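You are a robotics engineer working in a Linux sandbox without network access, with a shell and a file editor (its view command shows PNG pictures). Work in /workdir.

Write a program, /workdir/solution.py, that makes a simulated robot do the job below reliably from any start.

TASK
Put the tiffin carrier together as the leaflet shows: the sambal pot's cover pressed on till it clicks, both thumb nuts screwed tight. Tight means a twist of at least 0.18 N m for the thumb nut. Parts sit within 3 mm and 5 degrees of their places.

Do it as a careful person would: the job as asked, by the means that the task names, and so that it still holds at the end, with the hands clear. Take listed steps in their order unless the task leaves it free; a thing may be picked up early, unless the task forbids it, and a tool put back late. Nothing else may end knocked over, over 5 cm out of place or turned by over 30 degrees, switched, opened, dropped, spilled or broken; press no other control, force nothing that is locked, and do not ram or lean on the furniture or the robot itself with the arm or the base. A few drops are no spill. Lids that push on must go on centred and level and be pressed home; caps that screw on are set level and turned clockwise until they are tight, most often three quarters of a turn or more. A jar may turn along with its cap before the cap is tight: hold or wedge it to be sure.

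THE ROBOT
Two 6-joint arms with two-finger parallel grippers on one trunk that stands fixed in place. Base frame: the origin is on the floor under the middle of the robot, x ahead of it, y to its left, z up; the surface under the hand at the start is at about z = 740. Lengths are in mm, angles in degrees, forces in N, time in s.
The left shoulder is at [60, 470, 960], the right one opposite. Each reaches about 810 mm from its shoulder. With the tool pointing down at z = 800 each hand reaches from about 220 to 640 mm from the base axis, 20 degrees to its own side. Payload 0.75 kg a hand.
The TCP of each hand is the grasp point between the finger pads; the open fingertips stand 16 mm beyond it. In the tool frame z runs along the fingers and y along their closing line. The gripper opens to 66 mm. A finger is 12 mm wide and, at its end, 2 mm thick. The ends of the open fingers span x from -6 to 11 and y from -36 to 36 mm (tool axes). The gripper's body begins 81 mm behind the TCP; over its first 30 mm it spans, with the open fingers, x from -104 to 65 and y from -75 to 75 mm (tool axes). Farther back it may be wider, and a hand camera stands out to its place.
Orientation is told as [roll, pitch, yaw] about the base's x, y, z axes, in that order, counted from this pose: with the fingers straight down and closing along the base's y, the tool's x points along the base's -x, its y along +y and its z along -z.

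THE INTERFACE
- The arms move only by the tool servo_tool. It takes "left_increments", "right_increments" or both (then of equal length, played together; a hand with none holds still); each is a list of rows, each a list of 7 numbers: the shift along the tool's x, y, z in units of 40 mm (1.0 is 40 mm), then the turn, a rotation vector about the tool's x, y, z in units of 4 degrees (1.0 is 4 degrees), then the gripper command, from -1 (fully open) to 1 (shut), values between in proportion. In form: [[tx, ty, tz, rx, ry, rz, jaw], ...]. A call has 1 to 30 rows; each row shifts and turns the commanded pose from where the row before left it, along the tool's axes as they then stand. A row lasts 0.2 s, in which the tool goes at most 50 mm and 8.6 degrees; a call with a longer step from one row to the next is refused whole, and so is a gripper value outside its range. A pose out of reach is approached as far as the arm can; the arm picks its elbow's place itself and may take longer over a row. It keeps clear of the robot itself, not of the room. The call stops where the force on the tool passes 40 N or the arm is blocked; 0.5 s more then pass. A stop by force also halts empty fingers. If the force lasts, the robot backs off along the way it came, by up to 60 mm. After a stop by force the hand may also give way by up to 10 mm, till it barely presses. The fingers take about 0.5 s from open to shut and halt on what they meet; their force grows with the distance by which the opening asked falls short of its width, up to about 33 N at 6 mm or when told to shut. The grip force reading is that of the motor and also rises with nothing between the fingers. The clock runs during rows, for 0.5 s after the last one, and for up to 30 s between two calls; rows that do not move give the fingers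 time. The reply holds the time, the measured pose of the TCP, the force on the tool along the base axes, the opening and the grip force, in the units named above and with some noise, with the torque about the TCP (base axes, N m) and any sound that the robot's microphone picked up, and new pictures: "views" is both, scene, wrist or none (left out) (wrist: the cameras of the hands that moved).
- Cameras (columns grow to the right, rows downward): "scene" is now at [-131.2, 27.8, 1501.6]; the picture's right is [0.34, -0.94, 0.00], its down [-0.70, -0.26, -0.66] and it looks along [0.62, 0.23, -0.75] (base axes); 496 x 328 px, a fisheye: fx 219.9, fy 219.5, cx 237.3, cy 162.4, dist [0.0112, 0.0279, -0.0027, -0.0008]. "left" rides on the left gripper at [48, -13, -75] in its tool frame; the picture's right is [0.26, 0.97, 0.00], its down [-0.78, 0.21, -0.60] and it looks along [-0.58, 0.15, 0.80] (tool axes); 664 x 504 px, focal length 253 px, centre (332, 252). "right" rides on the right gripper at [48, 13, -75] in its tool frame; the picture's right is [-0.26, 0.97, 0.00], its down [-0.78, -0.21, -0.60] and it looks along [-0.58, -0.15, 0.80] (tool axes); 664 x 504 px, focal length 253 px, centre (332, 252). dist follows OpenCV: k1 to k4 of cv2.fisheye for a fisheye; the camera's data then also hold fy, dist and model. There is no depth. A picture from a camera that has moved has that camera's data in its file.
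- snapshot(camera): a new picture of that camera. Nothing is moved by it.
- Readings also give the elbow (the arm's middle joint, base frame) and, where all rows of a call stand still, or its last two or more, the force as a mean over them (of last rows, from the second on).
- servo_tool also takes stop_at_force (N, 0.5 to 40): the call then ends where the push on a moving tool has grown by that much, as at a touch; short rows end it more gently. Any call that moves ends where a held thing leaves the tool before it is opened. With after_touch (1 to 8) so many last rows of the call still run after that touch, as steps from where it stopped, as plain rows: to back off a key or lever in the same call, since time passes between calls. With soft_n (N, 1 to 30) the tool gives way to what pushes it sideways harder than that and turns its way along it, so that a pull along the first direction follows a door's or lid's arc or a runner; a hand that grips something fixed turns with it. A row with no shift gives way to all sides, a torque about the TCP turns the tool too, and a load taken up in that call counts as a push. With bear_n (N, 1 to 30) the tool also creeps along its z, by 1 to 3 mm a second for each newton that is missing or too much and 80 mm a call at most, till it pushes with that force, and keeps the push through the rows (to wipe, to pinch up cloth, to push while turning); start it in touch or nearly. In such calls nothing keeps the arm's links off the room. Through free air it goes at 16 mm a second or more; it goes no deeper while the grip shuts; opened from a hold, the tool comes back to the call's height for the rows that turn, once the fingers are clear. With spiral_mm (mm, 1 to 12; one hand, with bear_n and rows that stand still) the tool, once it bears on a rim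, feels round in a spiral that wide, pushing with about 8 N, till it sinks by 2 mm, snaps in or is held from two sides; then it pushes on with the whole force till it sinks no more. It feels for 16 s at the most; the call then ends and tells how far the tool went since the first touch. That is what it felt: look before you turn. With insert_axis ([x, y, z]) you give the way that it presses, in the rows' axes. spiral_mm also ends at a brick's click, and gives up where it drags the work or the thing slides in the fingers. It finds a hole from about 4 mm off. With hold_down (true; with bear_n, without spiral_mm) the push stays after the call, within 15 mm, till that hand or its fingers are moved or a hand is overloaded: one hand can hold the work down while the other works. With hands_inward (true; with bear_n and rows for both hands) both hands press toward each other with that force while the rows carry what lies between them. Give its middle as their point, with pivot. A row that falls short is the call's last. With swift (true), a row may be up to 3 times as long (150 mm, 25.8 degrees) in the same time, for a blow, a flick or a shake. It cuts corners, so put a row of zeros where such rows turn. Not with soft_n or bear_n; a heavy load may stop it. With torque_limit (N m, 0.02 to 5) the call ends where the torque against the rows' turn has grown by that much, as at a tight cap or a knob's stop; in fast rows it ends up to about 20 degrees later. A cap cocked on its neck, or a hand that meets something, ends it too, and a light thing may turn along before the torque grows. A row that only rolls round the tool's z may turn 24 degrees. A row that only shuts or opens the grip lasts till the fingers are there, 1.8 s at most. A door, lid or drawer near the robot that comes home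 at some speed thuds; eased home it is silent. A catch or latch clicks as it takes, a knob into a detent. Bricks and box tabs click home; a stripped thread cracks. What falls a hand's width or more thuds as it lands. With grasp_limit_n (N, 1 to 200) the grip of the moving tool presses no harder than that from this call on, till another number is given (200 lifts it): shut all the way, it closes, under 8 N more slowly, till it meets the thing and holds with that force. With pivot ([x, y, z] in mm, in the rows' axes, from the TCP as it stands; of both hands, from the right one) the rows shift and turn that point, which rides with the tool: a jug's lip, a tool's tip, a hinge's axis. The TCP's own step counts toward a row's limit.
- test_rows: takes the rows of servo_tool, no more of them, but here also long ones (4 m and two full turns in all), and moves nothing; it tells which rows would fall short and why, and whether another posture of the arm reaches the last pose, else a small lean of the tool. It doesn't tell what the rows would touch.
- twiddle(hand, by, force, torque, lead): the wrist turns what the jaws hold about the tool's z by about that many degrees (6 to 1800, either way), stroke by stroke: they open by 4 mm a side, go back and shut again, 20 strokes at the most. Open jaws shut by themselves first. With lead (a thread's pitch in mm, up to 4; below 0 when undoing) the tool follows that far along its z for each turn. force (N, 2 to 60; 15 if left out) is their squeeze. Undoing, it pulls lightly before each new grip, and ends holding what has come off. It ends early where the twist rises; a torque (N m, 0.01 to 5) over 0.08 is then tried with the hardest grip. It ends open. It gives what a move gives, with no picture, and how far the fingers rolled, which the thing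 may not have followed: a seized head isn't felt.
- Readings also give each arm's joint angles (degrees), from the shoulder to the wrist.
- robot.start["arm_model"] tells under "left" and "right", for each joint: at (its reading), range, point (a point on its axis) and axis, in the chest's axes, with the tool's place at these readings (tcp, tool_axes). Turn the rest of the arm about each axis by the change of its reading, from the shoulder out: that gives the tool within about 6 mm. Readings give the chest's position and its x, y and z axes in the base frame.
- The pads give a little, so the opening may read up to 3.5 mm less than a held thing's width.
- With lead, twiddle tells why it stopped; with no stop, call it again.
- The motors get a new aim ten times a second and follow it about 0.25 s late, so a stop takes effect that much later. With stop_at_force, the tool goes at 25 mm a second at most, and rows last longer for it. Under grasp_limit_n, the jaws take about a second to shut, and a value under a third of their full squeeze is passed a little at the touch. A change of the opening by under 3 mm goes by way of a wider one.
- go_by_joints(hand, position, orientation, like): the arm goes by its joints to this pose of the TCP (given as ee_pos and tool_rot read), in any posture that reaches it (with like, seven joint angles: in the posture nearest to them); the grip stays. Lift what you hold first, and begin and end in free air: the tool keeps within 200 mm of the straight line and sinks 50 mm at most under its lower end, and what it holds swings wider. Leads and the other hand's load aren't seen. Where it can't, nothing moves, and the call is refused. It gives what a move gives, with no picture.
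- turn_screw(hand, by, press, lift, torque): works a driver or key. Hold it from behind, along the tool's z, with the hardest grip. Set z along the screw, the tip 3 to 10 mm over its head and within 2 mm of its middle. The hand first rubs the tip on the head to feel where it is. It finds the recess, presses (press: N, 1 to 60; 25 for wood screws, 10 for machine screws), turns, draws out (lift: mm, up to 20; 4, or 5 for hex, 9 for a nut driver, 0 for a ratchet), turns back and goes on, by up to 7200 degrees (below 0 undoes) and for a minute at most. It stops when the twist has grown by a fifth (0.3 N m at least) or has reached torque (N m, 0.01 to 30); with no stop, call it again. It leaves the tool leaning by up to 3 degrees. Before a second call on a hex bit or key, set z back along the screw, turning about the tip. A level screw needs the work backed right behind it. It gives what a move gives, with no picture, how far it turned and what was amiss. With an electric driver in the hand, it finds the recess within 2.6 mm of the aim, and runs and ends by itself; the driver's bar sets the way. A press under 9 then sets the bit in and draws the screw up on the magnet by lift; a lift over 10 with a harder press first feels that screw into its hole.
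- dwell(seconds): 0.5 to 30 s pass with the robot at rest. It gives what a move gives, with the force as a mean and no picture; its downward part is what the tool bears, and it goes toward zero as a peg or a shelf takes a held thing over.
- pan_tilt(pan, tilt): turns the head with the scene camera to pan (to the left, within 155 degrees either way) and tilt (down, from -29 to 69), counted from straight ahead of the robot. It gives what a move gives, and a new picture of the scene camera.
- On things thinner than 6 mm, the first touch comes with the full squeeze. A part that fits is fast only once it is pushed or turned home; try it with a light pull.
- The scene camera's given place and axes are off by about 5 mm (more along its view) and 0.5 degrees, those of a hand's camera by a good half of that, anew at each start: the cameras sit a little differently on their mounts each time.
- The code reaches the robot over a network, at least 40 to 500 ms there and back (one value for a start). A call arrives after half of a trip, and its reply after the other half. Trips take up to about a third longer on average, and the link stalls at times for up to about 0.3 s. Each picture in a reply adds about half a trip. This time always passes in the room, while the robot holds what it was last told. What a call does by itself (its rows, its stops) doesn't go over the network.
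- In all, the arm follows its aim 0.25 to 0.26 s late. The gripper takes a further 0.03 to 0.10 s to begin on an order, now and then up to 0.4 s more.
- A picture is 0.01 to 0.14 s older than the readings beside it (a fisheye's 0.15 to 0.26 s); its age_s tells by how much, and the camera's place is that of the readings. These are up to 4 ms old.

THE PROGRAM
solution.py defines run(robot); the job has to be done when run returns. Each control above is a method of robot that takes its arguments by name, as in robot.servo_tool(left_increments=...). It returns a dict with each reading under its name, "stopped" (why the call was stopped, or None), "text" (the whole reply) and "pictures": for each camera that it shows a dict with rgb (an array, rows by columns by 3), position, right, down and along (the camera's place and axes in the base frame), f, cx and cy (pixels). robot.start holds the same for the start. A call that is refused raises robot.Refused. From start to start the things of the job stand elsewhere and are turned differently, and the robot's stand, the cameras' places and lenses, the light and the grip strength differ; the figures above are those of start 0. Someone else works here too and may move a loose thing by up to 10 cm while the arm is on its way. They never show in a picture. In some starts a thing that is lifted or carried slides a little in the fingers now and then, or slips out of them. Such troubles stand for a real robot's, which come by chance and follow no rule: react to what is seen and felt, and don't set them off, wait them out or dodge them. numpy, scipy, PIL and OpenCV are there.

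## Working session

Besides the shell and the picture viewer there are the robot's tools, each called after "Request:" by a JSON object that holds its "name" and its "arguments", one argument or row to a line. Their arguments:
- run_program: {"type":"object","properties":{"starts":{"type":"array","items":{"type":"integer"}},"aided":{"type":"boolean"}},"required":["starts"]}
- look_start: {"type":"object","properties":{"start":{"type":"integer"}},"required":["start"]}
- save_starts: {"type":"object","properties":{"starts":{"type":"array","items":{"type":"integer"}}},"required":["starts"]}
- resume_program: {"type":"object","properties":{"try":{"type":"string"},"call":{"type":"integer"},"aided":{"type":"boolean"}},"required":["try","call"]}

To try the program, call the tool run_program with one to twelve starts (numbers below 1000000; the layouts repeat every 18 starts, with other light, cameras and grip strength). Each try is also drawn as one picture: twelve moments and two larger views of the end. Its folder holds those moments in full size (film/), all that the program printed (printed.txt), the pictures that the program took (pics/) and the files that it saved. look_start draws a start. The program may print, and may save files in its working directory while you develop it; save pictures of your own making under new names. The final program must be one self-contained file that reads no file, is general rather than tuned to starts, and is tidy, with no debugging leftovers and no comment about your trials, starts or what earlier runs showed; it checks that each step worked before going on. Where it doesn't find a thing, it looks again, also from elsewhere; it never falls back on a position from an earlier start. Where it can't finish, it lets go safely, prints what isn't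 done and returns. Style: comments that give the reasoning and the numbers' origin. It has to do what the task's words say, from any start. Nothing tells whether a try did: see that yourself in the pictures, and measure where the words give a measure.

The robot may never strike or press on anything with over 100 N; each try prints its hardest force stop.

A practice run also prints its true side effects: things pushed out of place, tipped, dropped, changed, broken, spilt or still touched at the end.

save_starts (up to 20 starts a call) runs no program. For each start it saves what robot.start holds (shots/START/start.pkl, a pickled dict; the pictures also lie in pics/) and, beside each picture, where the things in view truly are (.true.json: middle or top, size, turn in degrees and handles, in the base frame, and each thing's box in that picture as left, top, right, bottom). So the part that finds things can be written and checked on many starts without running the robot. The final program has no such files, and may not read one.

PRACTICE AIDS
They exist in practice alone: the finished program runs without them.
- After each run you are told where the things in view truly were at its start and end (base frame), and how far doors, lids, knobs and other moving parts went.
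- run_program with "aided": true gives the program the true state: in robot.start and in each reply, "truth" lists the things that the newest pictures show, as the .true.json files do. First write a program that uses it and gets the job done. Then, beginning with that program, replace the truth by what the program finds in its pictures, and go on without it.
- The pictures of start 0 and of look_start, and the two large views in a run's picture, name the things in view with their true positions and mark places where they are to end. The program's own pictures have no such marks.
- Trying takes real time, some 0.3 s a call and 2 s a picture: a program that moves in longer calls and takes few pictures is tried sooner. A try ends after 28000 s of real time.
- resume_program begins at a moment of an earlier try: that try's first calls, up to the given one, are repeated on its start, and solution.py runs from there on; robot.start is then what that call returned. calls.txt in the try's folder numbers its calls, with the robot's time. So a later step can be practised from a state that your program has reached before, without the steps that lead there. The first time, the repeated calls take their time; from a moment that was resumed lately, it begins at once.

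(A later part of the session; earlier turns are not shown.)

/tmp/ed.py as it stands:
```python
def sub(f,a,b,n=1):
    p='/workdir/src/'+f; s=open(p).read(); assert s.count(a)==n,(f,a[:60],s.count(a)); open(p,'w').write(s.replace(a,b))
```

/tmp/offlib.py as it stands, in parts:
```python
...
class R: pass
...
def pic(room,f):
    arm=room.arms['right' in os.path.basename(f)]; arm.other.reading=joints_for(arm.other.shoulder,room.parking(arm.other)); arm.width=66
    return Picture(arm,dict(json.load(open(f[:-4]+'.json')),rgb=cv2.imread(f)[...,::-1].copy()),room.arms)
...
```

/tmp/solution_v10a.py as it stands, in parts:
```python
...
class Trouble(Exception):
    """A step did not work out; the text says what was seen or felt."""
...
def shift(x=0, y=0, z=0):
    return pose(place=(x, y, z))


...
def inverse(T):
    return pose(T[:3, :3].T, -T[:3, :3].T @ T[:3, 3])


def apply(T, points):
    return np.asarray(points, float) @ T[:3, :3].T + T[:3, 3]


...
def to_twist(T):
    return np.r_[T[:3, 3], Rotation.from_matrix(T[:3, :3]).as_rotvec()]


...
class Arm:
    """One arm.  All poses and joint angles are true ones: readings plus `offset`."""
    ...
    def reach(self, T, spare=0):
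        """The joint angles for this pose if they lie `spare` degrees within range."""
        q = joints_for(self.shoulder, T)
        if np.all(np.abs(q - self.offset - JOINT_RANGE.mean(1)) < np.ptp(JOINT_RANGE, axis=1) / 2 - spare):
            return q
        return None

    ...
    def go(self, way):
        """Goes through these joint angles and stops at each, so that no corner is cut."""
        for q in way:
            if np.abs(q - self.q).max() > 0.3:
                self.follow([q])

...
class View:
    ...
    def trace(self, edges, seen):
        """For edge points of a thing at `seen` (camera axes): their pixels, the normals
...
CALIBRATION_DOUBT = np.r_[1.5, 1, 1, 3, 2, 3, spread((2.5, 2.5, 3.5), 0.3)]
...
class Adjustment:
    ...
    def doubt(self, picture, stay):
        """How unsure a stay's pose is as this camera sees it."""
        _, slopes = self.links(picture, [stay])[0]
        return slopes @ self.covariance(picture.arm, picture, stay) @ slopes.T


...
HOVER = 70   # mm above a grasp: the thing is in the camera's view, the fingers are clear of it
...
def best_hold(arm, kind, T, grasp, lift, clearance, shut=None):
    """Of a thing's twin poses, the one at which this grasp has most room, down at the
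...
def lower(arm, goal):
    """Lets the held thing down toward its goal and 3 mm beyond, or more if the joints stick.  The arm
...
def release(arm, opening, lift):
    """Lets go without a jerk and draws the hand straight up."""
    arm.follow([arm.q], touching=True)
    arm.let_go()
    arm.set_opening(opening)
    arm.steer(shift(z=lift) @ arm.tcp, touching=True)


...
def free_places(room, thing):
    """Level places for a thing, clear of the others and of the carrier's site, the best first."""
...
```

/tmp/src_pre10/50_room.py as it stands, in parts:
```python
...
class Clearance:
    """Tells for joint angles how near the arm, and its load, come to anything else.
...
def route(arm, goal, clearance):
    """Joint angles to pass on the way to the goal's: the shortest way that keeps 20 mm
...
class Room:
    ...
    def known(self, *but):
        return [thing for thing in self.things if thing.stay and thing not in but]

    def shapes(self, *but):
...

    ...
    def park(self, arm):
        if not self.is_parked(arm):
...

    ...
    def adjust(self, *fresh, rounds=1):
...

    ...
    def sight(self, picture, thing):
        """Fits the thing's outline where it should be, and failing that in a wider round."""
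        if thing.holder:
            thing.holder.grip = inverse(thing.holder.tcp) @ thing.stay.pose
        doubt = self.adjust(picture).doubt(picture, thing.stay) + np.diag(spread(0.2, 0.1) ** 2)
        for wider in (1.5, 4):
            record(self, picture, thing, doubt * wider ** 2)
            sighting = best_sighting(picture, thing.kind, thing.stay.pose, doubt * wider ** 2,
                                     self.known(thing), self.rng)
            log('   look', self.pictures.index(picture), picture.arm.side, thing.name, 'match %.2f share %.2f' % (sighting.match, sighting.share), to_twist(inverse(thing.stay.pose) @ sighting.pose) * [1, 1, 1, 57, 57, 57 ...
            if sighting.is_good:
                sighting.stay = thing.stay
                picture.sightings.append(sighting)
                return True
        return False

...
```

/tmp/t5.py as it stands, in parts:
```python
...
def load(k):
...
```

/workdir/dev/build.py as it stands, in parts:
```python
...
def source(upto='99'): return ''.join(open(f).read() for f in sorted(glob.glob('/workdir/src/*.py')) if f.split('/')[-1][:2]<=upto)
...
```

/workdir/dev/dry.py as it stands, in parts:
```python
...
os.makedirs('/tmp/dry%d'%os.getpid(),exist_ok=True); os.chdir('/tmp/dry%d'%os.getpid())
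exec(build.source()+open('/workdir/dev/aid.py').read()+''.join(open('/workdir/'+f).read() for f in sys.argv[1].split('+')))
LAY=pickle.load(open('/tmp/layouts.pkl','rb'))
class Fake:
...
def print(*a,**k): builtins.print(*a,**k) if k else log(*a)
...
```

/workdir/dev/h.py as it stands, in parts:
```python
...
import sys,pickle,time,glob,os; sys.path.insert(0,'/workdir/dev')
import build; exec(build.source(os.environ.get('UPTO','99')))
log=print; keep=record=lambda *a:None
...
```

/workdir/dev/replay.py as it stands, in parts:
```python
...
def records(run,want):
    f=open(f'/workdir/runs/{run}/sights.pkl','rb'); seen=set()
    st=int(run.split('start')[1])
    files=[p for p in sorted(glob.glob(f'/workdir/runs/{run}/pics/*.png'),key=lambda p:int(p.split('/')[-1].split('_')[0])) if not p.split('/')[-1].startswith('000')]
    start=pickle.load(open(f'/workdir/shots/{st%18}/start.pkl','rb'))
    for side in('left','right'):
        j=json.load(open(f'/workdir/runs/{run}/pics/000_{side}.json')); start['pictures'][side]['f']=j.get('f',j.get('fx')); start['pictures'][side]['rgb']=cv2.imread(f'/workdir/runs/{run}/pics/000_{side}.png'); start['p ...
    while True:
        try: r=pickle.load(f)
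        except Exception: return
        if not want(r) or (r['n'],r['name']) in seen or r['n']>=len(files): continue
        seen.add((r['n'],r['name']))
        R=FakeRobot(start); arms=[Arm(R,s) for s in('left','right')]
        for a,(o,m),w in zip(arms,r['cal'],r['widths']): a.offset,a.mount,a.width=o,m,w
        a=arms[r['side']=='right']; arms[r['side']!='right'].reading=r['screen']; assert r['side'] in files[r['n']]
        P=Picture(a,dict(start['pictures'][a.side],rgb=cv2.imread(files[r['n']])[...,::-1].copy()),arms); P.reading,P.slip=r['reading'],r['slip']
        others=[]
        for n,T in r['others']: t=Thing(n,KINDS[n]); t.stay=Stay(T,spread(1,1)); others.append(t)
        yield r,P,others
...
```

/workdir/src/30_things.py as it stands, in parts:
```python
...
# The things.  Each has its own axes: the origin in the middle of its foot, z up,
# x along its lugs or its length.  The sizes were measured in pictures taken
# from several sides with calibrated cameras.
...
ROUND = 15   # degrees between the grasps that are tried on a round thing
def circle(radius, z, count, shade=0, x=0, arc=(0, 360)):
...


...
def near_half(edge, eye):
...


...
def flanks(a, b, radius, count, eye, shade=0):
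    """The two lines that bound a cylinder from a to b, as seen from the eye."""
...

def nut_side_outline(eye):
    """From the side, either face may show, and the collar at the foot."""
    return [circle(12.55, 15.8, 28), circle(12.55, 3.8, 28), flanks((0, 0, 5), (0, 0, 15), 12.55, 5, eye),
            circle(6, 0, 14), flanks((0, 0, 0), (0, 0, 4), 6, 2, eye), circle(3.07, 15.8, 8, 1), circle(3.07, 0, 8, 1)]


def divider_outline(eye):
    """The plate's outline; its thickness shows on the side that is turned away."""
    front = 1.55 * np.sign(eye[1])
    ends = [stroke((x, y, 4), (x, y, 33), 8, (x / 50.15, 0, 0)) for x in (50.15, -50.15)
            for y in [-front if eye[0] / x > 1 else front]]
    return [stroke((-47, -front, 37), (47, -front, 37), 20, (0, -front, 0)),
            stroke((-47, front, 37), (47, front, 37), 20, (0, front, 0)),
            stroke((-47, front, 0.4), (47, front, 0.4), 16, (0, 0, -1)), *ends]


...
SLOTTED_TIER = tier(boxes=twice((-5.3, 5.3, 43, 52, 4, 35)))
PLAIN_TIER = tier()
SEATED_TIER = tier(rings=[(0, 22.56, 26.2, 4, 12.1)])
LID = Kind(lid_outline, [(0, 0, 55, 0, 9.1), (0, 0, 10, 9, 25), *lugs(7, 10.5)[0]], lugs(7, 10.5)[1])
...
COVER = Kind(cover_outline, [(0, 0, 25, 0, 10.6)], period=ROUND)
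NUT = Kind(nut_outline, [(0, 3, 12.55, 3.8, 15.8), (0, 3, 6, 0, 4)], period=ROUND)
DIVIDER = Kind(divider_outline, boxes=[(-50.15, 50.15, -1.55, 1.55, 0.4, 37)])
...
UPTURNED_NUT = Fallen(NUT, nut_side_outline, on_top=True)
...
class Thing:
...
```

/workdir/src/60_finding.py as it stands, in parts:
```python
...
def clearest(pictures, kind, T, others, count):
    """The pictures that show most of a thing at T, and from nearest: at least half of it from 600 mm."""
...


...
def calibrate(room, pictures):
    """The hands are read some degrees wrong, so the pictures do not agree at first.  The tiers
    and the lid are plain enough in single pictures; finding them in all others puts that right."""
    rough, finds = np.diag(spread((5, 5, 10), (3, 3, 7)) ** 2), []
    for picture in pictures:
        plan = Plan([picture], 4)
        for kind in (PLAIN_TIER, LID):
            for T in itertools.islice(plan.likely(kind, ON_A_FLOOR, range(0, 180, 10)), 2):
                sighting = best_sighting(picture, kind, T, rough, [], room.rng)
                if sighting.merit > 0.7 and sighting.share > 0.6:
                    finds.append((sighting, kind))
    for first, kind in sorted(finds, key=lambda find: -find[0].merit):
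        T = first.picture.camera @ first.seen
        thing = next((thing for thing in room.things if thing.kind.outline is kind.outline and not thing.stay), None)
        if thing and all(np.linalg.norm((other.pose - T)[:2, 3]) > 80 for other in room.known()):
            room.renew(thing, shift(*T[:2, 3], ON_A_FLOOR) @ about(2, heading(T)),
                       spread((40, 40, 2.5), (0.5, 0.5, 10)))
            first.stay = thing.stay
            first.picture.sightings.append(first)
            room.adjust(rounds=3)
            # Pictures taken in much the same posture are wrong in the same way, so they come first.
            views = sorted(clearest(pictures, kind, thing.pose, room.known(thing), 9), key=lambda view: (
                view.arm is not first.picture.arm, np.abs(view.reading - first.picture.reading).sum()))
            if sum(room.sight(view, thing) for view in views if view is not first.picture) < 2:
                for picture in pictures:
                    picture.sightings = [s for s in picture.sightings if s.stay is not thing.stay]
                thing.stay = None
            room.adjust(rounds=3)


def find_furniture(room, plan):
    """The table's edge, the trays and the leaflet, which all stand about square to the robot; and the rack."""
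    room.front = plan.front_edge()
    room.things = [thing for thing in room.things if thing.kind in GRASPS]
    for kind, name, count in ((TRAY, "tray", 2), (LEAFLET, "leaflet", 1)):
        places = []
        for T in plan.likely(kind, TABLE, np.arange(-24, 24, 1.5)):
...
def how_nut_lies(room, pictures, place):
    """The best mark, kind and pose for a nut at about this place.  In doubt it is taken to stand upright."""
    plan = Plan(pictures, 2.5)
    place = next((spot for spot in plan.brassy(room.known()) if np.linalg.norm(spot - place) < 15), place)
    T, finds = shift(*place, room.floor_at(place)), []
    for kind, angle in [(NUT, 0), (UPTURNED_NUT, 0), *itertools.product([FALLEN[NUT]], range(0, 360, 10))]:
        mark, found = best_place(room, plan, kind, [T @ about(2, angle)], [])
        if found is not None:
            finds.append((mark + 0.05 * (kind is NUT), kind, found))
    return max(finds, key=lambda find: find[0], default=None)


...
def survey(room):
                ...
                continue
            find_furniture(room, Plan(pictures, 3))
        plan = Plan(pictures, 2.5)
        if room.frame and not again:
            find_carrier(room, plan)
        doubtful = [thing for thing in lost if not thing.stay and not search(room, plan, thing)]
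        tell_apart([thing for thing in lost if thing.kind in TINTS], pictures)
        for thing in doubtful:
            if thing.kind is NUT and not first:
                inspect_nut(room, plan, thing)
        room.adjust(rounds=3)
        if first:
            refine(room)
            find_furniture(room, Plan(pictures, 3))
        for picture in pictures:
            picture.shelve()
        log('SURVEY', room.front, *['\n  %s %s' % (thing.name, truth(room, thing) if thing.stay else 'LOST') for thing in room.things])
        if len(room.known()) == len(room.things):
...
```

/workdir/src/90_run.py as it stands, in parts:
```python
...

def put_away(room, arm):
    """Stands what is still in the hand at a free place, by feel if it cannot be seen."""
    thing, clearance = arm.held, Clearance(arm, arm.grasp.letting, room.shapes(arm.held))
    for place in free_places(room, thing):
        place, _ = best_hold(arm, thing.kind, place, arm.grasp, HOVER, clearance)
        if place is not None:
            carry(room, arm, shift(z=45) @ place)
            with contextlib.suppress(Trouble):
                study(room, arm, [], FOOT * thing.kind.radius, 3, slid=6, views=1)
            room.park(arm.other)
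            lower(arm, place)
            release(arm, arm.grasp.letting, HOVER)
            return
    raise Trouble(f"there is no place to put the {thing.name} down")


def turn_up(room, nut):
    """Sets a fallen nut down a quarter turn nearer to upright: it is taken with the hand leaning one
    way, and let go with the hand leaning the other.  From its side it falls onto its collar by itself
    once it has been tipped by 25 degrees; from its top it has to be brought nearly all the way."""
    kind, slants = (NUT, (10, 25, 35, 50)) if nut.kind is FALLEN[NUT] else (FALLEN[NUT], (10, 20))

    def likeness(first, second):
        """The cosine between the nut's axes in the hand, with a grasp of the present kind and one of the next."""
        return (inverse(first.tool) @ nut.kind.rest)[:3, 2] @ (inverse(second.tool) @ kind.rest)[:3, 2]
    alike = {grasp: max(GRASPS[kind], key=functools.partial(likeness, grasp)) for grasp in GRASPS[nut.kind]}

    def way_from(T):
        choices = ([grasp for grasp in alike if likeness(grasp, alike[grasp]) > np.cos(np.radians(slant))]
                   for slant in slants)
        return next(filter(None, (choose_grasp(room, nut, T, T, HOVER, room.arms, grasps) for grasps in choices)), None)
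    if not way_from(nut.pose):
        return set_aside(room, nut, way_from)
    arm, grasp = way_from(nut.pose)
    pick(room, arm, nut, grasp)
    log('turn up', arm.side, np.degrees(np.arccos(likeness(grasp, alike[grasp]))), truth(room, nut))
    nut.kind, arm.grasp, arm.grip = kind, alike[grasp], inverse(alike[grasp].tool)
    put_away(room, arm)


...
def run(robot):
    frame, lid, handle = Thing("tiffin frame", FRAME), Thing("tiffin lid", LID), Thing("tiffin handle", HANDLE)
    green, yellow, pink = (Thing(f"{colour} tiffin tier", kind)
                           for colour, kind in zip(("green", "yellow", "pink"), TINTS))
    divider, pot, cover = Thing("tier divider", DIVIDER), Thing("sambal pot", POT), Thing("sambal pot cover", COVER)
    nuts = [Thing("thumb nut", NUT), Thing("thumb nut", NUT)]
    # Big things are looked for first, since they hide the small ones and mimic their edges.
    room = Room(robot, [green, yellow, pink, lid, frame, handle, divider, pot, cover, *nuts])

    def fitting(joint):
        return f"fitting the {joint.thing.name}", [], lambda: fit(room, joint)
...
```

```bash
cd /workdir && grep -H -m3 "LOST" runs/02[1-5]_start*/log.txt runs/028_start*/log.txt | sed 's/.log.txt//' | cut -c6-60 | uniq -c | tr '\n' ';'; cp -r src /tmp/src_v10a; cat > /tmp/e3.py <<'EOF'
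exec(open('/tmp/ed.py').read())
s=open('/workdir/src/30_things.py').read()
a=s.index('def nut_side_outline'); b=s.index('def divider_outline')
s=s[:a]+'''def nut_side_outline(eye):
    """On a fallen nut either face may show, and the collar at its foot."""
    return [circle(12.55, 15.8, 28), circle(12.55, 3.8, 28), flanks((0, 0, 5), (0, 0, 15), 12.55, 5, eye),
            circle(7.9, 0, 20), near_half(circle(7.9, 3.8, 20), eye), circle(3.07, 15.8, 10, 1), circle(3.07, 0, 10, 1)]


'''+s[b:]
open('/workdir/src/30_things.py','w').write(s)
sub('30_things.py','(0, 3, 6, 0, 4)], period=ROUND)','(0, 3, 7.9, 0, 4)], period=ROUND)')
sub('60_finding.py','''    """The best mark, kind and pose for a nut at about this place.  In doubt it is taken to stand upright."""''',
'''    """The best mark, kind and pose for a nut at about this place.  The upright outline is the plainer one: on
    an upturned nut it does almost as well as the right one, on an upright nut better by 0.25 or more."""''')
sub('60_finding.py','mark + 0.05 * (kind is NUT)','mark + 0.1 * (kind is UPTURNED_NUT)')
sub('60_finding.py','''            if thing.kind is NUT and not first:
''','''            # The hand goes low for a close look, so it has to be known where all else stands.
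            if thing.kind is NUT and not first and all(other.stay or other.kind is NUT for other in room.things):
''')
s=open('/workdir/src/90_run.py').read()
a=s.index('def put_away'); b=s.index('def turn_up')
s=s[:a]+'''def put_away(room, arm):
    """Stands what is still in the hand at a free place, by feel.  The hand is held as the grasp has it: if the
    thing has turned in the fingers it rights itself, whereas a hand that made up for that might meet the table."""
    thing, clearance = arm.held, Clearance(arm, arm.grasp.letting, room.shapes(arm.held))
    room.park(arm.other)
    for place in free_places(room, thing):
        place, _ = best_hold(arm, thing.kind, place, arm.grasp, HOVER, clearance)
        way = place is not None and route(arm, arm.reach(shift(z=HOVER) @ place @ arm.grasp.tool), room.clearance(arm))
        if way:
            arm.go(way)
            arm.grip = inverse(arm.grasp.tool)
            lower(arm, place)
            release(arm, arm.grasp.letting, HOVER)
            return
    raise Trouble(f"there is no place to put the {thing.name} down")


'''+s[b:]
open('/workdir/src/90_run.py','w').write(s)
sub('90_run.py','''onto its collar by itself
    once it has been tipped by 25 degrees; from''','''onto its collar by itself
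    once it has been tipped by 40 degrees; from''')
# sightings: the wider the search, the more has to fit
sub('50_room.py','''        """Fits the thing's outline where it should be, and failing that in a wider round."""''',
'''        """Fits the thing's outline where it should be, and failing that in a wider round, though not so wide as
        to take in its neighbours.  Where there are many places to choose from, a scrap of it always fits one."""''')
sub('50_room.py','''        for wider in (1.5, 4):
''','''        mm = np.sqrt(np.trace(doubt[:3, :3]))
        for wider in (1.5, 4) if mm < 15 else (1.5,):
''')
sub('50_room.py','''            if sighting.is_good:
''','''            if sighting.is_good and (mm < 10 or sighting.match > 0.65 and sighting.share > 0.3):
''')
sub('60_finding.py','''            # Pictures taken in much the same posture are wrong in the same way, so they come first.
            views = sorted(clearest(pictures, kind, thing.pose, room.known(thing), 9), key=lambda view: (
                view.arm is not first.picture.arm, np.abs(view.reading - first.picture.reading).sum()))
            if sum(room.sight(view, thing) for view in views if view is not first.picture) < 2:
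                for picture in pictures:
                    picture.sightings = [s for s in picture.sightings if s.stay is not thing.stay]
                thing.stay = None
            room.adjust(rounds=3)
''','''            # Pictures taken in much the same posture are wrong in the same way, so they come first.
            own = [view for view in pictures if view.arm is first.picture.arm and view is not first.picture]
            views = sorted(clearest(own, kind, thing.pose, room.known(thing), 6),
                           key=lambda view: np.abs(view.reading - first.picture.reading).sum())
            if sum(room.sight(view, thing) for view in views) < 2:
                for picture in pictures:
                    picture.sightings = [s for s in picture.sightings if s.stay is not thing.stay]
                thing.stay = None
            room.adjust(rounds=3)
    # Each arm now agrees with itself, and what the other one has found ties the two together.
    for thing in room.known():
        for view in clearest(pictures, thing.kind, thing.pose, room.known(thing), 9):
            if all(s.stay is not thing.stay for s in view.sightings):
                room.sight(view, thing)
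        room.adjust(rounds=3)
''')
EOF
python3 /tmp/e3.py; cat > /tmp/o6.py <<'EOF'
import sys
exec(open('/tmp/offlib.py').read().replace("build.source()","SRC").replace("import build;","import build,glob; SRC=''.join(open(f).read() for f in sorted(glob.glob(sys.argv[1]+'/*.py'))); SRC=build.source() if sys.argv[1]=='new' else build.source().split('# ---')[0]+SRC;"))
LAY=pickle.load(open('/tmp/layouts.pkl','rb')); S0=pickle.load(open('/workdir/shots/40/start.pkl','rb'))
for run in sys.argv[2:]:
    st=int(run.split('start')[1]); t0=time.time(); r=R(); r.start=dict(S0,pictures={k:dict(v,f=json.load(open(f'/workdir/runs/{run}/pics/000_{k}.json'))['f']) for k,v in S0['pictures'].items() if k!='scene'})
    F=[f for n,f in sorted([(int(os.path.basename(f).split('_')[0]),f) for f in glob.glob(f'/workdir/runs/{run}/pics/*.png') if '/000_' not in f and 'scene' not in f])][:14]
    th=[Thing(k,v) for k,v in dict(green=SLOTTED_TIER,yellow=PLAIN_TIER,pink=SEATED_TIER,lid=LID).items()]; room=Room(r,th)
    P=[pic(room,f) for f in F]; room.pictures+=P; calibrate(room,P)
    tr=np.array([t['centre'] for t in LAY[st%18] if t['name'].endswith(('tiffin tier','tiffin lid'))])
    err=[int(np.linalg.norm(tr-apply(t.pose,(0,0,t.kind.height/2)),axis=1).min()) for t in room.known()]
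    z=[np.abs(np.r_[a.offset,to_twist(inverse(a.told_mount)@a.mount)]/CALIBRATION_DOUBT).max().round(1) for a in room.arms]
    ss=[s for p in P for s in p.sightings]; both=sum(len({s.picture.arm for s in ss if s.stay is t.stay})==2 for t in room.known())
    print(st,'err',*err,'| z',*z,'| pics',*[sum(p.arm is a and bool(p.sightings) for p in P) for a in room.arms],'both',both,'misfit %.0f/%.0f'%(np.median([s.misfit for s in ss]),max(s.misfit for s in ss)),'%.0fs'%(time.time()-t0),flush=True)
EOF
python3 - <<'EOF'
exec(open('/tmp/offlib.py').read())
for st in (36,40,43,75):
    r=R(); r.start=pickle.load(open(f'/workdir/shots/{st}/start.pkl','rb')); a=Arm(r,'left'); print(to_twist(a.told_mount),a.focal)
EOF
cat dev/build.py; (timeout 200 python3 /tmp/o6.py new 028_start{40,36,37,38,39,41} > /tmp/a.txt 2>&1 & timeout 200 python3 /tmp/o6.py new 028_start{42,43,44,45,46,47} > /tmp/b.txt 2>&1; wait); cat /tmp/a.txt /tmp/b.txt
```

```text
      1 021_start14:  sambal pot LOST ;      2 021_start4:  tiffin handle LOST ;      3 021_start9:  tier divider LOST ;      3 022_start22:  tiffin handle LOST ;      3 023_start39:  tiffin handle LOST ;      3 028_start36:  thumb nut LOST ;      1 028_start40:  tiffin frame LOST ;      1 028_start40:  tiffin handle LOST ;      1 028_start40:  sambal pot cover LOST ;      3 028_start46:  thumb nut LOST ;[ 47.87 -12.52 -75.18  -0.54  -0.42   1.26] 252.8
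[ 48.47 -13.23 -75.08  -0.54  -0.42   1.26] 252.8
[ 48.4  -12.95 -75.27  -0.54  -0.42   1.26] 252.8
[ 48.23 -12.43 -75.    -0.54  -0.42   1.26] 252.8
import glob,sys
def source(upto='99'): return ''.join(open(f).read() for f in sorted(glob.glob('/workdir/src/*.py')) if f.split('/')[-1][:2]<=upto)
if __name__=='__main__':
    s=source()
    for f in sys.argv[1:]: s+='\n'+open(f).read()
    open('/workdir/solution.py','w').write(s)
40 err 3 4 0 2 | z 1.4 1.0 | pics 7 7 both 4 misfit 2/12 34s
36 err 5 7 8 8 | z 0.9 0.8 | pics 7 7 both 4 misfit 2/9 25s
37 err 5 3 9 11 | z 1.6 1.4 | pics 7 7 both 3 misfit 2/25 27s
38 err 2 3 3 2 | z 0.7 1.0 | pics 7 7 both 3 misfit 2/15 30s
39 err 9 8 10 | z 1.7 1.2 | pics 7 6 both 3 misfit 2/10 29s
41 err 2 1 2 3 | z 1.0 1.6 | pics 7 6 both 4 misfit 8/38 25s
42 err 4 4 2 2 | z 0.9 1.2 | pics 7 6 both 3 misfit 2/17 30s
43 err 3 5 5 2 | z 1.2 1.0 | pics 7 7 both 4 misfit 2/21 25s
44 err 3 3 3 4 | z 1.3 1.4 | pics 6 5 both 3 misfit 3/11 28s
45 err 2 4 2 6 | z 0.6 0.9 | pics 6 5 both 3 misfit 3/10 35s
46 err 5 4 6 7 | z 1.6 1.3 | pics 6 7 both 3 misfit 3/15 29s
47 err 7 7 7 8 | z 1.5 0.9 | pics 7 5 both 4 misfit 2/23 25s
```

```bash
cd /workdir; ls src dev; wc -l src/*; grep -n "def survey" -A75 src/*.py | head -150
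```

```text
dev:
__pycache__
aid.py
base.py
build.py
cal.py
dry.py
faults.py
faults2.py
final.py
fit.py
geo.py
h.py
kin.py
main.py
mods.py
mont.py
odd.sh
off.py
probe1.py
probe2.py
probe3.py
probe4.py
probe5.py
probe6.py
probe7.py
replay.py
show.py
zoom.py

src:
10_space.py
20_arm.py
30_things.py
40_vision.py
50_room.py
60_finding.py
70_handling.py
80_job.py
90_run.py
   140 src/10_space.py
   201 src/20_arm.py
   355 src/30_things.py
   302 src/40_vision.py
   332 src/50_room.py
   361 src/60_finding.py
   429 src/70_handling.py
   397 src/80_job.py
   156 src/90_run.py
  2673 total
src/60_finding.py:330:def survey(room):
src/60_finding.py-331-    """Finds all things anew, and looks up to three times for any that are missing."""
src/60_finding.py-332-    for thing in room.known(room.frame, *room.fitted):
src/60_finding.py-333-        if thing.kind in GRASPS:
src/60_finding.py-334-            thing.hints = [thing.pose] * (thing.kind is thing.kind.upright) + thing.hints[-3:]
src/60_finding.py-335-            thing.stay, thing.kind = None, thing.kind.upright
src/60_finding.py-336-    for again in range(3):
src/60_finding.py-337-        lost = [thing for thing in room.things if not thing.stay]
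src/60_finding.py-338-        pictures, first = look_around(room), room.front is None
src/60_finding.py-339-        if first:
src/60_finding.py-340-            calibrate(room, pictures)
src/60_finding.py-341-            if len(room.known()) < 2:
src/60_finding.py-342-                continue
src/60_finding.py-343-            find_furniture(room, Plan(pictures, 3))
src/60_finding.py-344-        plan = Plan(pictures, 2.5)
src/60_finding.py-345-        if room.frame and not again:
src/60_finding.py-346-            find_carrier(room, plan)
src/60_finding.py-347-        doubtful = [thing for thing in lost if not thing.stay and not search(room, plan, thing)]
src/60_finding.py-348-        tell_apart([thing for thing in lost if thing.kind in TINTS], pictures)
src/60_finding.py-349-        for thing in doubtful:
src/60_finding.py-350-            # The hand goes low for a close look, so it has to be known where all else stands.
src/60_finding.py-351-            if thing.kind is NUT and not first and all(other.stay or other.kind is NUT for other in room.things):
src/60_finding.py-352-                inspect_nut(room, plan, thing)
src/60_finding.py-353-        room.adjust(rounds=3)
src/60_finding.py-354-        if first:
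src/60_finding.py-355-            refine(room)
src/60_finding.py-356-            find_furniture(room, Plan(pictures, 3))
src/60_finding.py-357-        for picture in pictures:
src/60_finding.py-358-            picture.shelve()
src/60_finding.py-359-        log('SURVEY', room.front, *['\n  %s %s' % (thing.name, truth(room, thing) if thing.stay else 'LOST') for thing in room.things])
src/60_finding.py-360-        if len(room.known()) == len(room.things):
src/60_finding.py-361-            return
```

```bash
cd /workdir; cat src/60_finding.py
```

```text
# ----------------------------------------------------------------------------
# Finding the things
# ----------------------------------------------------------------------------

CELL = 2.5   # mm; the plan of the table has cells of this size
PLAN = np.stack(np.meshgrid(np.arange(140, 880, CELL), np.arange(-660, 660, CELL), indexing="ij"), -1)


class Plan:
    """The edges in some pictures, laid onto level planes over the table and averaged.  Only
    an edge that truly lies at a plane's height falls on the same spot from every side."""

    def __init__(self, pictures, blur):
        self.pictures, self.blur, self.layers = pictures, blur, {}

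    def views(self, z, others=()):
        """Each picture, the pixels of the cells at this height in it, and their weights: near ones count most."""
        points = np.dstack([PLAN, np.full(PLAN.shape[:2], z)])
        for picture in self.pictures:
            local = apply(inverse(picture.camera), points)
            shown = picture.shows(points[::4, ::4].reshape(-1, 3), others).reshape(points[::4, ::4].shape[:2])
            weight = cv2.resize(np.float32(shown), points.shape[1::-1]) * (300 / np.linalg.norm(local, axis=2)) ** 3
            yield picture, picture.project(local).astype(np.float32), weight

    def layer(self, z):
        if z not in self.layers:
            total, weights = 0, 0.01
            for picture, pixels, weight in self.views(z):
                slopes = sample(picture.slopes, pixels)
                across = np.stack([np.sum(slopes * step, -1) for step in np.gradient(pixels, axis=(0, 1))], -1)
                total += doubled(unit(across)) * (np.sum(slopes ** 2, -1) * weight)[..., None]
                weights += weight
            self.layers[z] = cv2.GaussianBlur(np.float32(total / weights[..., None]), (0, 0), self.blur / CELL)
        return self.layers[z]

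    def likely(self, kind, floor, angles):
        """Poses at which the kind's outline, as seen from above, lies on edges; the best first."""
        eye = np.array([0.01, 0.01, 1e5])
        edges = kind.edges(eye)
        edges = edges[(np.abs(edges[:, 5]) < 0.1) & ~kind.hides(edges[:, :3], eye, -0.6)]
        edges = edges[::len(edges) // 80 + 1]
        rim, (rows, columns) = int(np.abs(edges[:, :2]).sum(1).max() / CELL) + 1, PLAN.shape[:2]
        heights = np.round((floor + edges[:, 2]) / 3) * 3
        layers = {z: np.pad(self.layer(z), [(rim, rim), (rim, rim), (0, 0)]) for z in set(heights)}
        best, turn = np.zeros((2, rows, columns), np.float32)
        for angle in angles:
            cells = np.round(apply(about(2, angle), edges[:, :3])[:, :2] / CELL).astype(int) + rim
            normals = np.float32(doubled(apply(about(2, angle + 90), edges[:, 3:6])))
            mark = sum(cv2.transform(layers[z][i:i + rows, j:j + columns], normal[None])
                       for (i, j), z, normal in zip(cells, heights, normals)) / len(edges)
            turn[mark > best], best = angle, np.maximum(best, mark)
        while best.max() > 0.08:
            cell = np.unravel_index(best.argmax(), best.shape)
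            yield shift(*PLAN[cell], floor) @ about(2, float(turn[cell]))
            best[np.linalg.norm(PLAN - PLAN[cell], axis=2) < 8 + kind.radius / 4] = 0

    def brassy(self, others):
        """Places of a nut's size that have much less blue than what is round them, the plainest first.
        By this measure a nut has over 0.5 from afar, and the rest of the table under 0.35."""
        total, weights = 0, 0.05
        for picture, pixels, weight in self.views(ON_A_FLOOR + 12, others):
            colours = np.log(sample(picture.rgb, pixels) + 4.0)
            total, weights = total + weight * (colours[..., 1] - colours[..., 2]), weights + weight
        spot, round_it = (cv2.GaussianBlur(total, (0, 0), mm / CELL) / cv2.GaussianBlur(weights, (0, 0), mm / CELL)
                          for mm in (6, 20))
        marks = spot - round_it
        while marks.max() > 0.3:
            place = PLAN[np.unravel_index(marks.argmax(), marks.shape)]
            log('   brassy', place, marks.max())
            if all(cdist([place], apply(other.pose, other.kind.points)[:, :2]).min() > 8
                   for other in others if other.kind in GRASPS):
                yield place
            marks[np.linalg.norm(PLAN - place, axis=2) < 30] = 0

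    def front_edge(self):
        """The x of the table's edge: the nearest long line along y that is almost as clear as any.
        Whatever else may be taken for it lies on the table, so a mistake is on the safe side."""
        lines = self.layer(TABLE)[PLAN[:, 0, 0] < 340][:, np.abs(PLAN[0, :, 1]) < 420, 0]
        marks = cv2.dilate(lines, np.ones((5, 1))).mean(1)   # the table may stand a little askew
        return PLAN[np.argmax(marks > 0.8 * marks.max()) + 2, 0, 0]


ON_A_FLOOR = (TABLE + TRAY_FLOOR) / 2
# Colours as log(red / green) and log(green / blue), taken from pictures under several lights.
TINTS = {SLOTTED_TIER: (-0.1, 0.24), PLAIN_TIER: (0.2, 0.7), SEATED_TIER: (0.24, 0.07)}
RED = 0.65   # by the first of those figures the divider and the cover lie over 0.8, all else under 0.5
# From these poses an arm sees its half of the table: x, y to its own side, z, and turns about z, y and x.
OUTLOOKS = np.array([(330, 300, 1010, 0, 0, 0), (430, 300, 1010, 0, -5, 0), (420, 430, 1000, -90, 5, 0),
                     (440, 280, 1000, -90, -12, 0), (400, 150, 1010, -50, -12, 0), (330, 110, 1010, 0, 0, -15),
                     (480, 130, 1020, 0, -15, -15)])


def look_around(room):
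    """Pictures of the whole table; after the first time, from poses that differ by lot."""
    pictures, stray = [], np.array([40, 40, 15, 25, 8, 8]) * bool(room.pictures)
    for arm in room.arms:
        room.park(arm.other)
        arm.set_opening(OPEN)
        for outlook in OUTLOOKS + stray * room.rng.uniform(-1, 1, OUTLOOKS.shape):
            x, y, z, yaw, lean, roll = outlook * [1, arm.sign, 1, arm.sign, 1, arm.sign]
            q = arm.reach(shift(x, y, z) @ about(2, yaw) @ about(1, lean) @ about(0, roll) @ DOWN)
            way = None if q is None else route(arm, q, room.clearance(arm))
            if way:
                arm.go(way)
                pictures.append(room.photograph(arm))
        room.park(arm)
    return pictures


def clearest(pictures, kind, T, others, count):
    """The pictures that show most of a thing at T, and from nearest: at least half of it from 600 mm."""
    marks = {picture: picture.edges_of(kind, T, others)[1] ** 2 / np.linalg.norm(picture.camera[:3, 3] - T[:3, 3])
             for picture in pictures}
    return [picture for picture in sorted(pictures, key=marks.get)[::-1][:count] if marks[picture] > 0.5 ** 2 / 600]


def tint(pictures, kind, T, others=()):
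    """The colour of a thing's body at T, between its foot and its rim."""
    points, colours = kind.points[np.abs(kind.points[:, 2] / kind.height - 0.51) < 0.36], [np.zeros((1, 3))]
    for picture in pictures:
        front = apply(T, points[~kind.hides(points, apply(inverse(T), picture.camera[:3, 3]), -0.3)])
        front = front[picture.shows(front, others)]
        if len(front):
            colours.append(sample(picture.rgb, picture.project(apply(inverse(picture.camera), front))[None])[0])
    return np.median(-np.diff(np.log(np.vstack(colours) + 4.0)), axis=0)


def calibrate(room, pictures):
    """The hands are read some degrees wrong, so the pictures do not agree at first.  The tiers
    and the lid are plain enough in single pictures; finding them in all others puts that right."""
    rough, finds = np.diag(spread((5, 5, 10), (3, 3, 7)) ** 2), []
    for picture in pictures:
        plan = Plan([picture], 4)
        for kind in (PLAIN_TIER, LID):
            for T in itertools.islice(plan.likely(kind, ON_A_FLOOR, range(0, 180, 10)), 2):
                sighting = best_sighting(picture, kind, T, rough, [], room.rng)
                if sighting.merit > 0.7 and sighting.share > 0.6:
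                    finds.append((sighting, kind))
    for first, kind in sorted(finds, key=lambda find: -find[0].merit):
        T = first.picture.camera @ first.seen
        thing = next((thing for thing in room.things if thing.kind.outline is kind.outline and not thing.stay), None)
        if thing and all(np.linalg.norm((other.pose - T)[:2, 3]) > 80 for other in room.known()):
            room.renew(thing, shift(*T[:2, 3], ON_A_FLOOR) @ about(2, heading(T)),
                       spread((40, 40, 2.5), (0.5, 0.5, 10)))
            first.stay = thing.stay
            first.picture.sightings.append(first)
            room.adjust(rounds=3)
            # Pictures taken in much the same posture are wrong in the same way, so they come first.
            own = [view for view in pictures if view.arm is first.picture.arm and view is not first.picture]
            views = sorted(clearest(own, kind, thing.pose, room.known(thing), 6),
                           key=lambda view: np.abs(view.reading - first.picture.reading).sum())
            if sum(room.sight(view, thing) for view in views) < 2:
                for picture in pictures:
                    picture.sightings = [s for s in picture.sightings if s.stay is not thing.stay]
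                thing.stay = None
            room.adjust(rounds=3)
    # Each arm now agrees with itself, and what the other one has found ties the two together.
    for thing in room.known():
        for view in clearest(pictures, thing.kind, thing.pose, room.known(thing), 9):
            if all(s.stay is not thing.stay for s in view.sightings):
                room.sight(view, thing)
        room.adjust(rounds=3)


def find_furniture(room, plan):
    """The table's edge, the trays and the leaflet, which all stand about square to the robot; and the rack."""
    room.front = plan.front_edge()
    room.things = [thing for thing in room.things if thing.kind in GRASPS]
    for kind, name, count in ((TRAY, "tray", 2), (LEAFLET, "leaflet", 1)):
        places = []
        for T in plan.likely(kind, TABLE, np.arange(-24, 24, 1.5)):
            if all(np.linalg.norm((T - other)[:2, 3]) > 290 for other in places):
                places.append(T)
                room.things.append(Thing(name, kind))
                room.renew(room.things[-1], T, standing(4, 1))
            if len(places) == count:
                break
    # Now it is known which floor each thing stands on.
    for thing in room.known():
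        if thing.kind in GRASPS:
            thing.stay.expect(*room.footing(thing.kind, thing.pose, 40, 10))
        if thing.kind is DIVIDER:
            room.things.append(Thing("rack", RACK))
            room.renew(room.things[-1], level(thing.pose), standing(1, 1))
    room.adjust(rounds=3)


def best_place(room, plan, kind, hints, floors, suits=lambda T: True):
    """Tries an outline at the hints and at the likeliest free places on these floors.  Returns a mark
    up to 1 for how well several pictures agree on the best of them, and that pose; None if on none."""
    others = room.known()
    bodies = [apply(other.pose, other.kind.points) for other in others if other.kind in GRASPS]
    taken = cKDTree(np.vstack(bodies + [[0, 0, 0]]))
    angles = [0] if kind.period == ROUND else range(0, kind.period, 5)
    body = kind.points[kind.points[:, 2] > min(8, kind.height / 2)]

    def free(floor):
        places = (T for T in itertools.islice(plan.likely(kind, floor, angles), 60)
                  if T[0, 3] > room.front - 60 and suits(T))
        return itertools.islice((T for T in places if np.mean(taken.query(apply(T, body))[0] < 6) < 0.25), 6)

    best, most, doubt = None, 0.56, np.diag(spread((2.5, 2.5, 3), (1.5, 1.5, 3)) ** 2)
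    for T in itertools.chain(hints, *map(free, floors)):
        views = clearest(plan.pictures, kind, T, others, 4)
        if kind.upright in (DIVIDER, COVER) and tint(views, kind.upright, T @ kind.rest, others)[0] < RED:
            continue
        merits = [best_sighting(view, kind, T, doubt, others, room.rng).merit for view in views]
        mark = sum(sorted(np.clip(merits, 0, 1))[-3:]) / np.clip(len(views), 2, 3)
        log('   place', T[:3, 3], 'mark %.2f' % mark, len(views))
        if mark > most:
            best, most = T, mark
        if most > 0.8:
            break
    return most, best


def locate(room, pictures, thing, T):
    """Takes a thing to be at about T, and tells its place more closely from these pictures."""
    room.renew(thing, T, spread((4, 4, 3), (1, 1, 5)))
    for picture in clearest(pictures, thing.kind, T, room.known(thing), 4):
        room.sight(picture, thing)
    room.adjust(rounds=2)
    thing.stay.expect(*room.footing(thing.kind, thing.pose, 10, 10))


def search(room, plan, thing):
    """A lost thing may be on the table, on a tray or on top of the carrier, or have fallen over.
    Returns whether it is plainly where it was thought to be."""
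    floors = [ON_A_FLOOR] + [top.pose[2, 3] + (9 if top.kind is LID else 4)
                             for top in room.top() if thing.kind.radius < 60]
    log('search', thing.name)
    mark, T = best_place(room, plan, thing.kind, thing.hints, floors)
    if mark < 0.8 and thing.hints and thing.kind in (HANDLE, DIVIDER):
        lying = best_place(room, plan, FALLEN[thing.kind], [], floors[:1])
        if lying[0] > mark:
            thing.kind, T = FALLEN[thing.kind], lying[1]
    if T is not None:
        locate(room, plan.pictures, thing, T)
    return mark > 0.8 and any(T is hint for hint in thing.hints)


def tour(room, arm, point, count):
    """Takes the arm to so many views of a point, as unlike as may be, and yields at each."""
    choices, taken = list(itertools.islice(room.viewpoints(arm, point), 40)), [arm.q]
    for _ in range(min(count, len(choices))):
        taken.append(max(choices, key=lambda q: min(np.linalg.norm((q - old) * [1, 1, 1, 1, 1, 0.6]) for old in taken)))
    for q in sorted(taken[1:], key=lambda q: q[5]):
        way = route(arm, q, room.clearance(arm))
        if way:
            arm.go(way)
            yield
    room.park(arm)


def how_nut_lies(room, pictures, place):
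    """The best mark, kind and pose for a nut at about this place.  The upright outline is the plainer one: on
    an upturned nut it does almost as well as the right one, on an upright nut better by 0.25 or more."""
    plan = Plan(pictures, 2.5)
    place = next((spot for spot in plan.brassy(room.known()) if np.linalg.norm(spot - place) < 15), place)
    T, finds = shift(*place, room.floor_at(place)), []
    for kind, angle in [(NUT, 0), (UPTURNED_NUT, 0), *itertools.product([FALLEN[NUT]], range(0, 360, 10))]:
        mark, found = best_place(room, plan, kind, [T @ about(2, angle)], [])
        if found is not None:
            finds.append((mark + 0.1 * (kind is UPTURNED_NUT), kind, found))
    return max(finds, key=lambda find: find[0], default=None)


def inspect_nut(room, plan, nut):
    """A nut that has fallen may lie any way up.  From afar it is told by its colour; how it lies shows from near."""
    stay, others = nut.stay, room.known(nut)
    for place in itertools.islice(plan.brassy(others), 3):
        arm = min(room.arms, key=lambda arm: np.linalg.norm(place - arm.shoulder[:2]))
        room.renew(nut, shift(*place, ON_A_FLOOR + 8), spread(9, 9))   # so that the hand keeps clear of it
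        pictures = [room.photograph(arm) for _ in tour(room, arm, nut.pose[:3, 3], 4)]
        nut.stay = None
        found = pictures and how_nut_lies(room, pictures, place)
        if found:
            _, nut.kind, T = found
            locate(room, pictures, nut, T)
        log('INSPECT', place, found and (found[0], 'up' if found[1] is NUT else 'top' if found[1] is UPTURNED_NUT else 'side', truth(room, nut)))
        for picture in pictures:
            picture.shelve()
        if found:
            return
    nut.stay = stay


def find_carrier(room, plan):
    """Finds the carrier again by its uppermost big part.  It is moved by 100 mm at most;
    what looks like it from farther off is a loose tier."""
    top = (room.top() or [room.frame])[0]
    before, seat = top.pose, inverse(room.frame.pose) @ top.pose
    stays = {thing: thing.stay for thing in [room.frame, *room.fitted]}
    for thing in stays:
        thing.stay = None
    _, T = best_place(room, plan, top.kind, [before], [before[2, 3]],
                      lambda T: np.linalg.norm((T - before)[:3, 3]) < 125)
    for thing, stay in stays.items():
        thing.stay = stay
    if T is not None:
        room.frame.stay.pose = nearest_twin(top.kind, T, before) @ inverse(seat)
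        room.stir(4, 4)
        for picture in clearest(plan.pictures, top.kind, top.pose, room.known(top), 4):
            room.sight(picture, top)


def tell_apart(tiers, pictures):
    """The tiers have one outline; the stays of those just found are dealt out by colour."""
    stays = [tier.stay for tier in tiers]
    tints = {stay: tint(clearest(pictures, PLAIN_TIER, stay.pose, [], 5), PLAIN_TIER, stay.pose)
             for stay in stays if stay}
    order = min(itertools.permutations(stays), key=lambda order: sum(
        np.sum((tints[stay] - TINTS[tier.kind]) ** 2) for tier, stay in zip(tiers, order) if stay))
    for tier, stay in zip(tiers, order):
        tier.stay = stay


def refine(room):
    """Close pictures with the wrist turned in many ways tell how each camera sits on its hand."""
    big = [thing for thing in room.known() if thing.kind in (*TINTS, LID)]
    for arm in room.arms:
        mark = min(big, key=lambda thing: np.linalg.norm(thing.pose[:2, 3] - (380, 220 * arm.sign)))
        for _ in tour(room, arm, mark.pose[:3, 3], 5):
            room.look(arm, big)
    log('REFINED', *['\n  %s %s' % (thing.name, truth(room, thing)) for thing in big], *['\n  %s' % np.r_[a.offset, to_twist(inverse(a.told_mount) @ a.mount)[:3]] for a in room.arms])


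def survey(room):
    """Finds all things anew, and looks up to three times for any that are missing."""
    for thing in room.known(room.frame, *room.fitted):
        if thing.kind in GRASPS:
            thing.hints = [thing.pose] * (thing.kind is thing.kind.upright) + thing.hints[-3:]
            thing.stay, thing.kind = None, thing.kind.upright
    for again in range(3):
        lost = [thing for thing in room.things if not thing.stay]
        pictures, first = look_around(room), room.front is None
        if first:
            calibrate(room, pictures)
            if len(room.known()) < 2:
                continue
            find_furniture(room, Plan(pictures, 3))
        plan = Plan(pictures, 2.5)
        if room.frame and not again:
            find_carrier(room, plan)
        doubtful = [thing for thing in lost if not thing.stay and not search(room, plan, thing)]
        tell_apart([thing for thing in lost if thing.kind in TINTS], pictures)
        for thing in doubtful:
            # The hand goes low for a close look, so it has to be known where all else stands.
            if thing.kind is NUT and not first and all(other.stay or other.kind is NUT for other in room.things):
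                inspect_nut(room, plan, thing)
        room.adjust(rounds=3)
        if first:
            refine(room)
            find_furniture(room, Plan(pictures, 3))
        for picture in pictures:
            picture.shelve()
        log('SURVEY', room.front, *['\n  %s %s' % (thing.name, truth(room, thing) if thing.stay else 'LOST') for thing in room.things])
        if len(room.known()) == len(room.things):
            return
```

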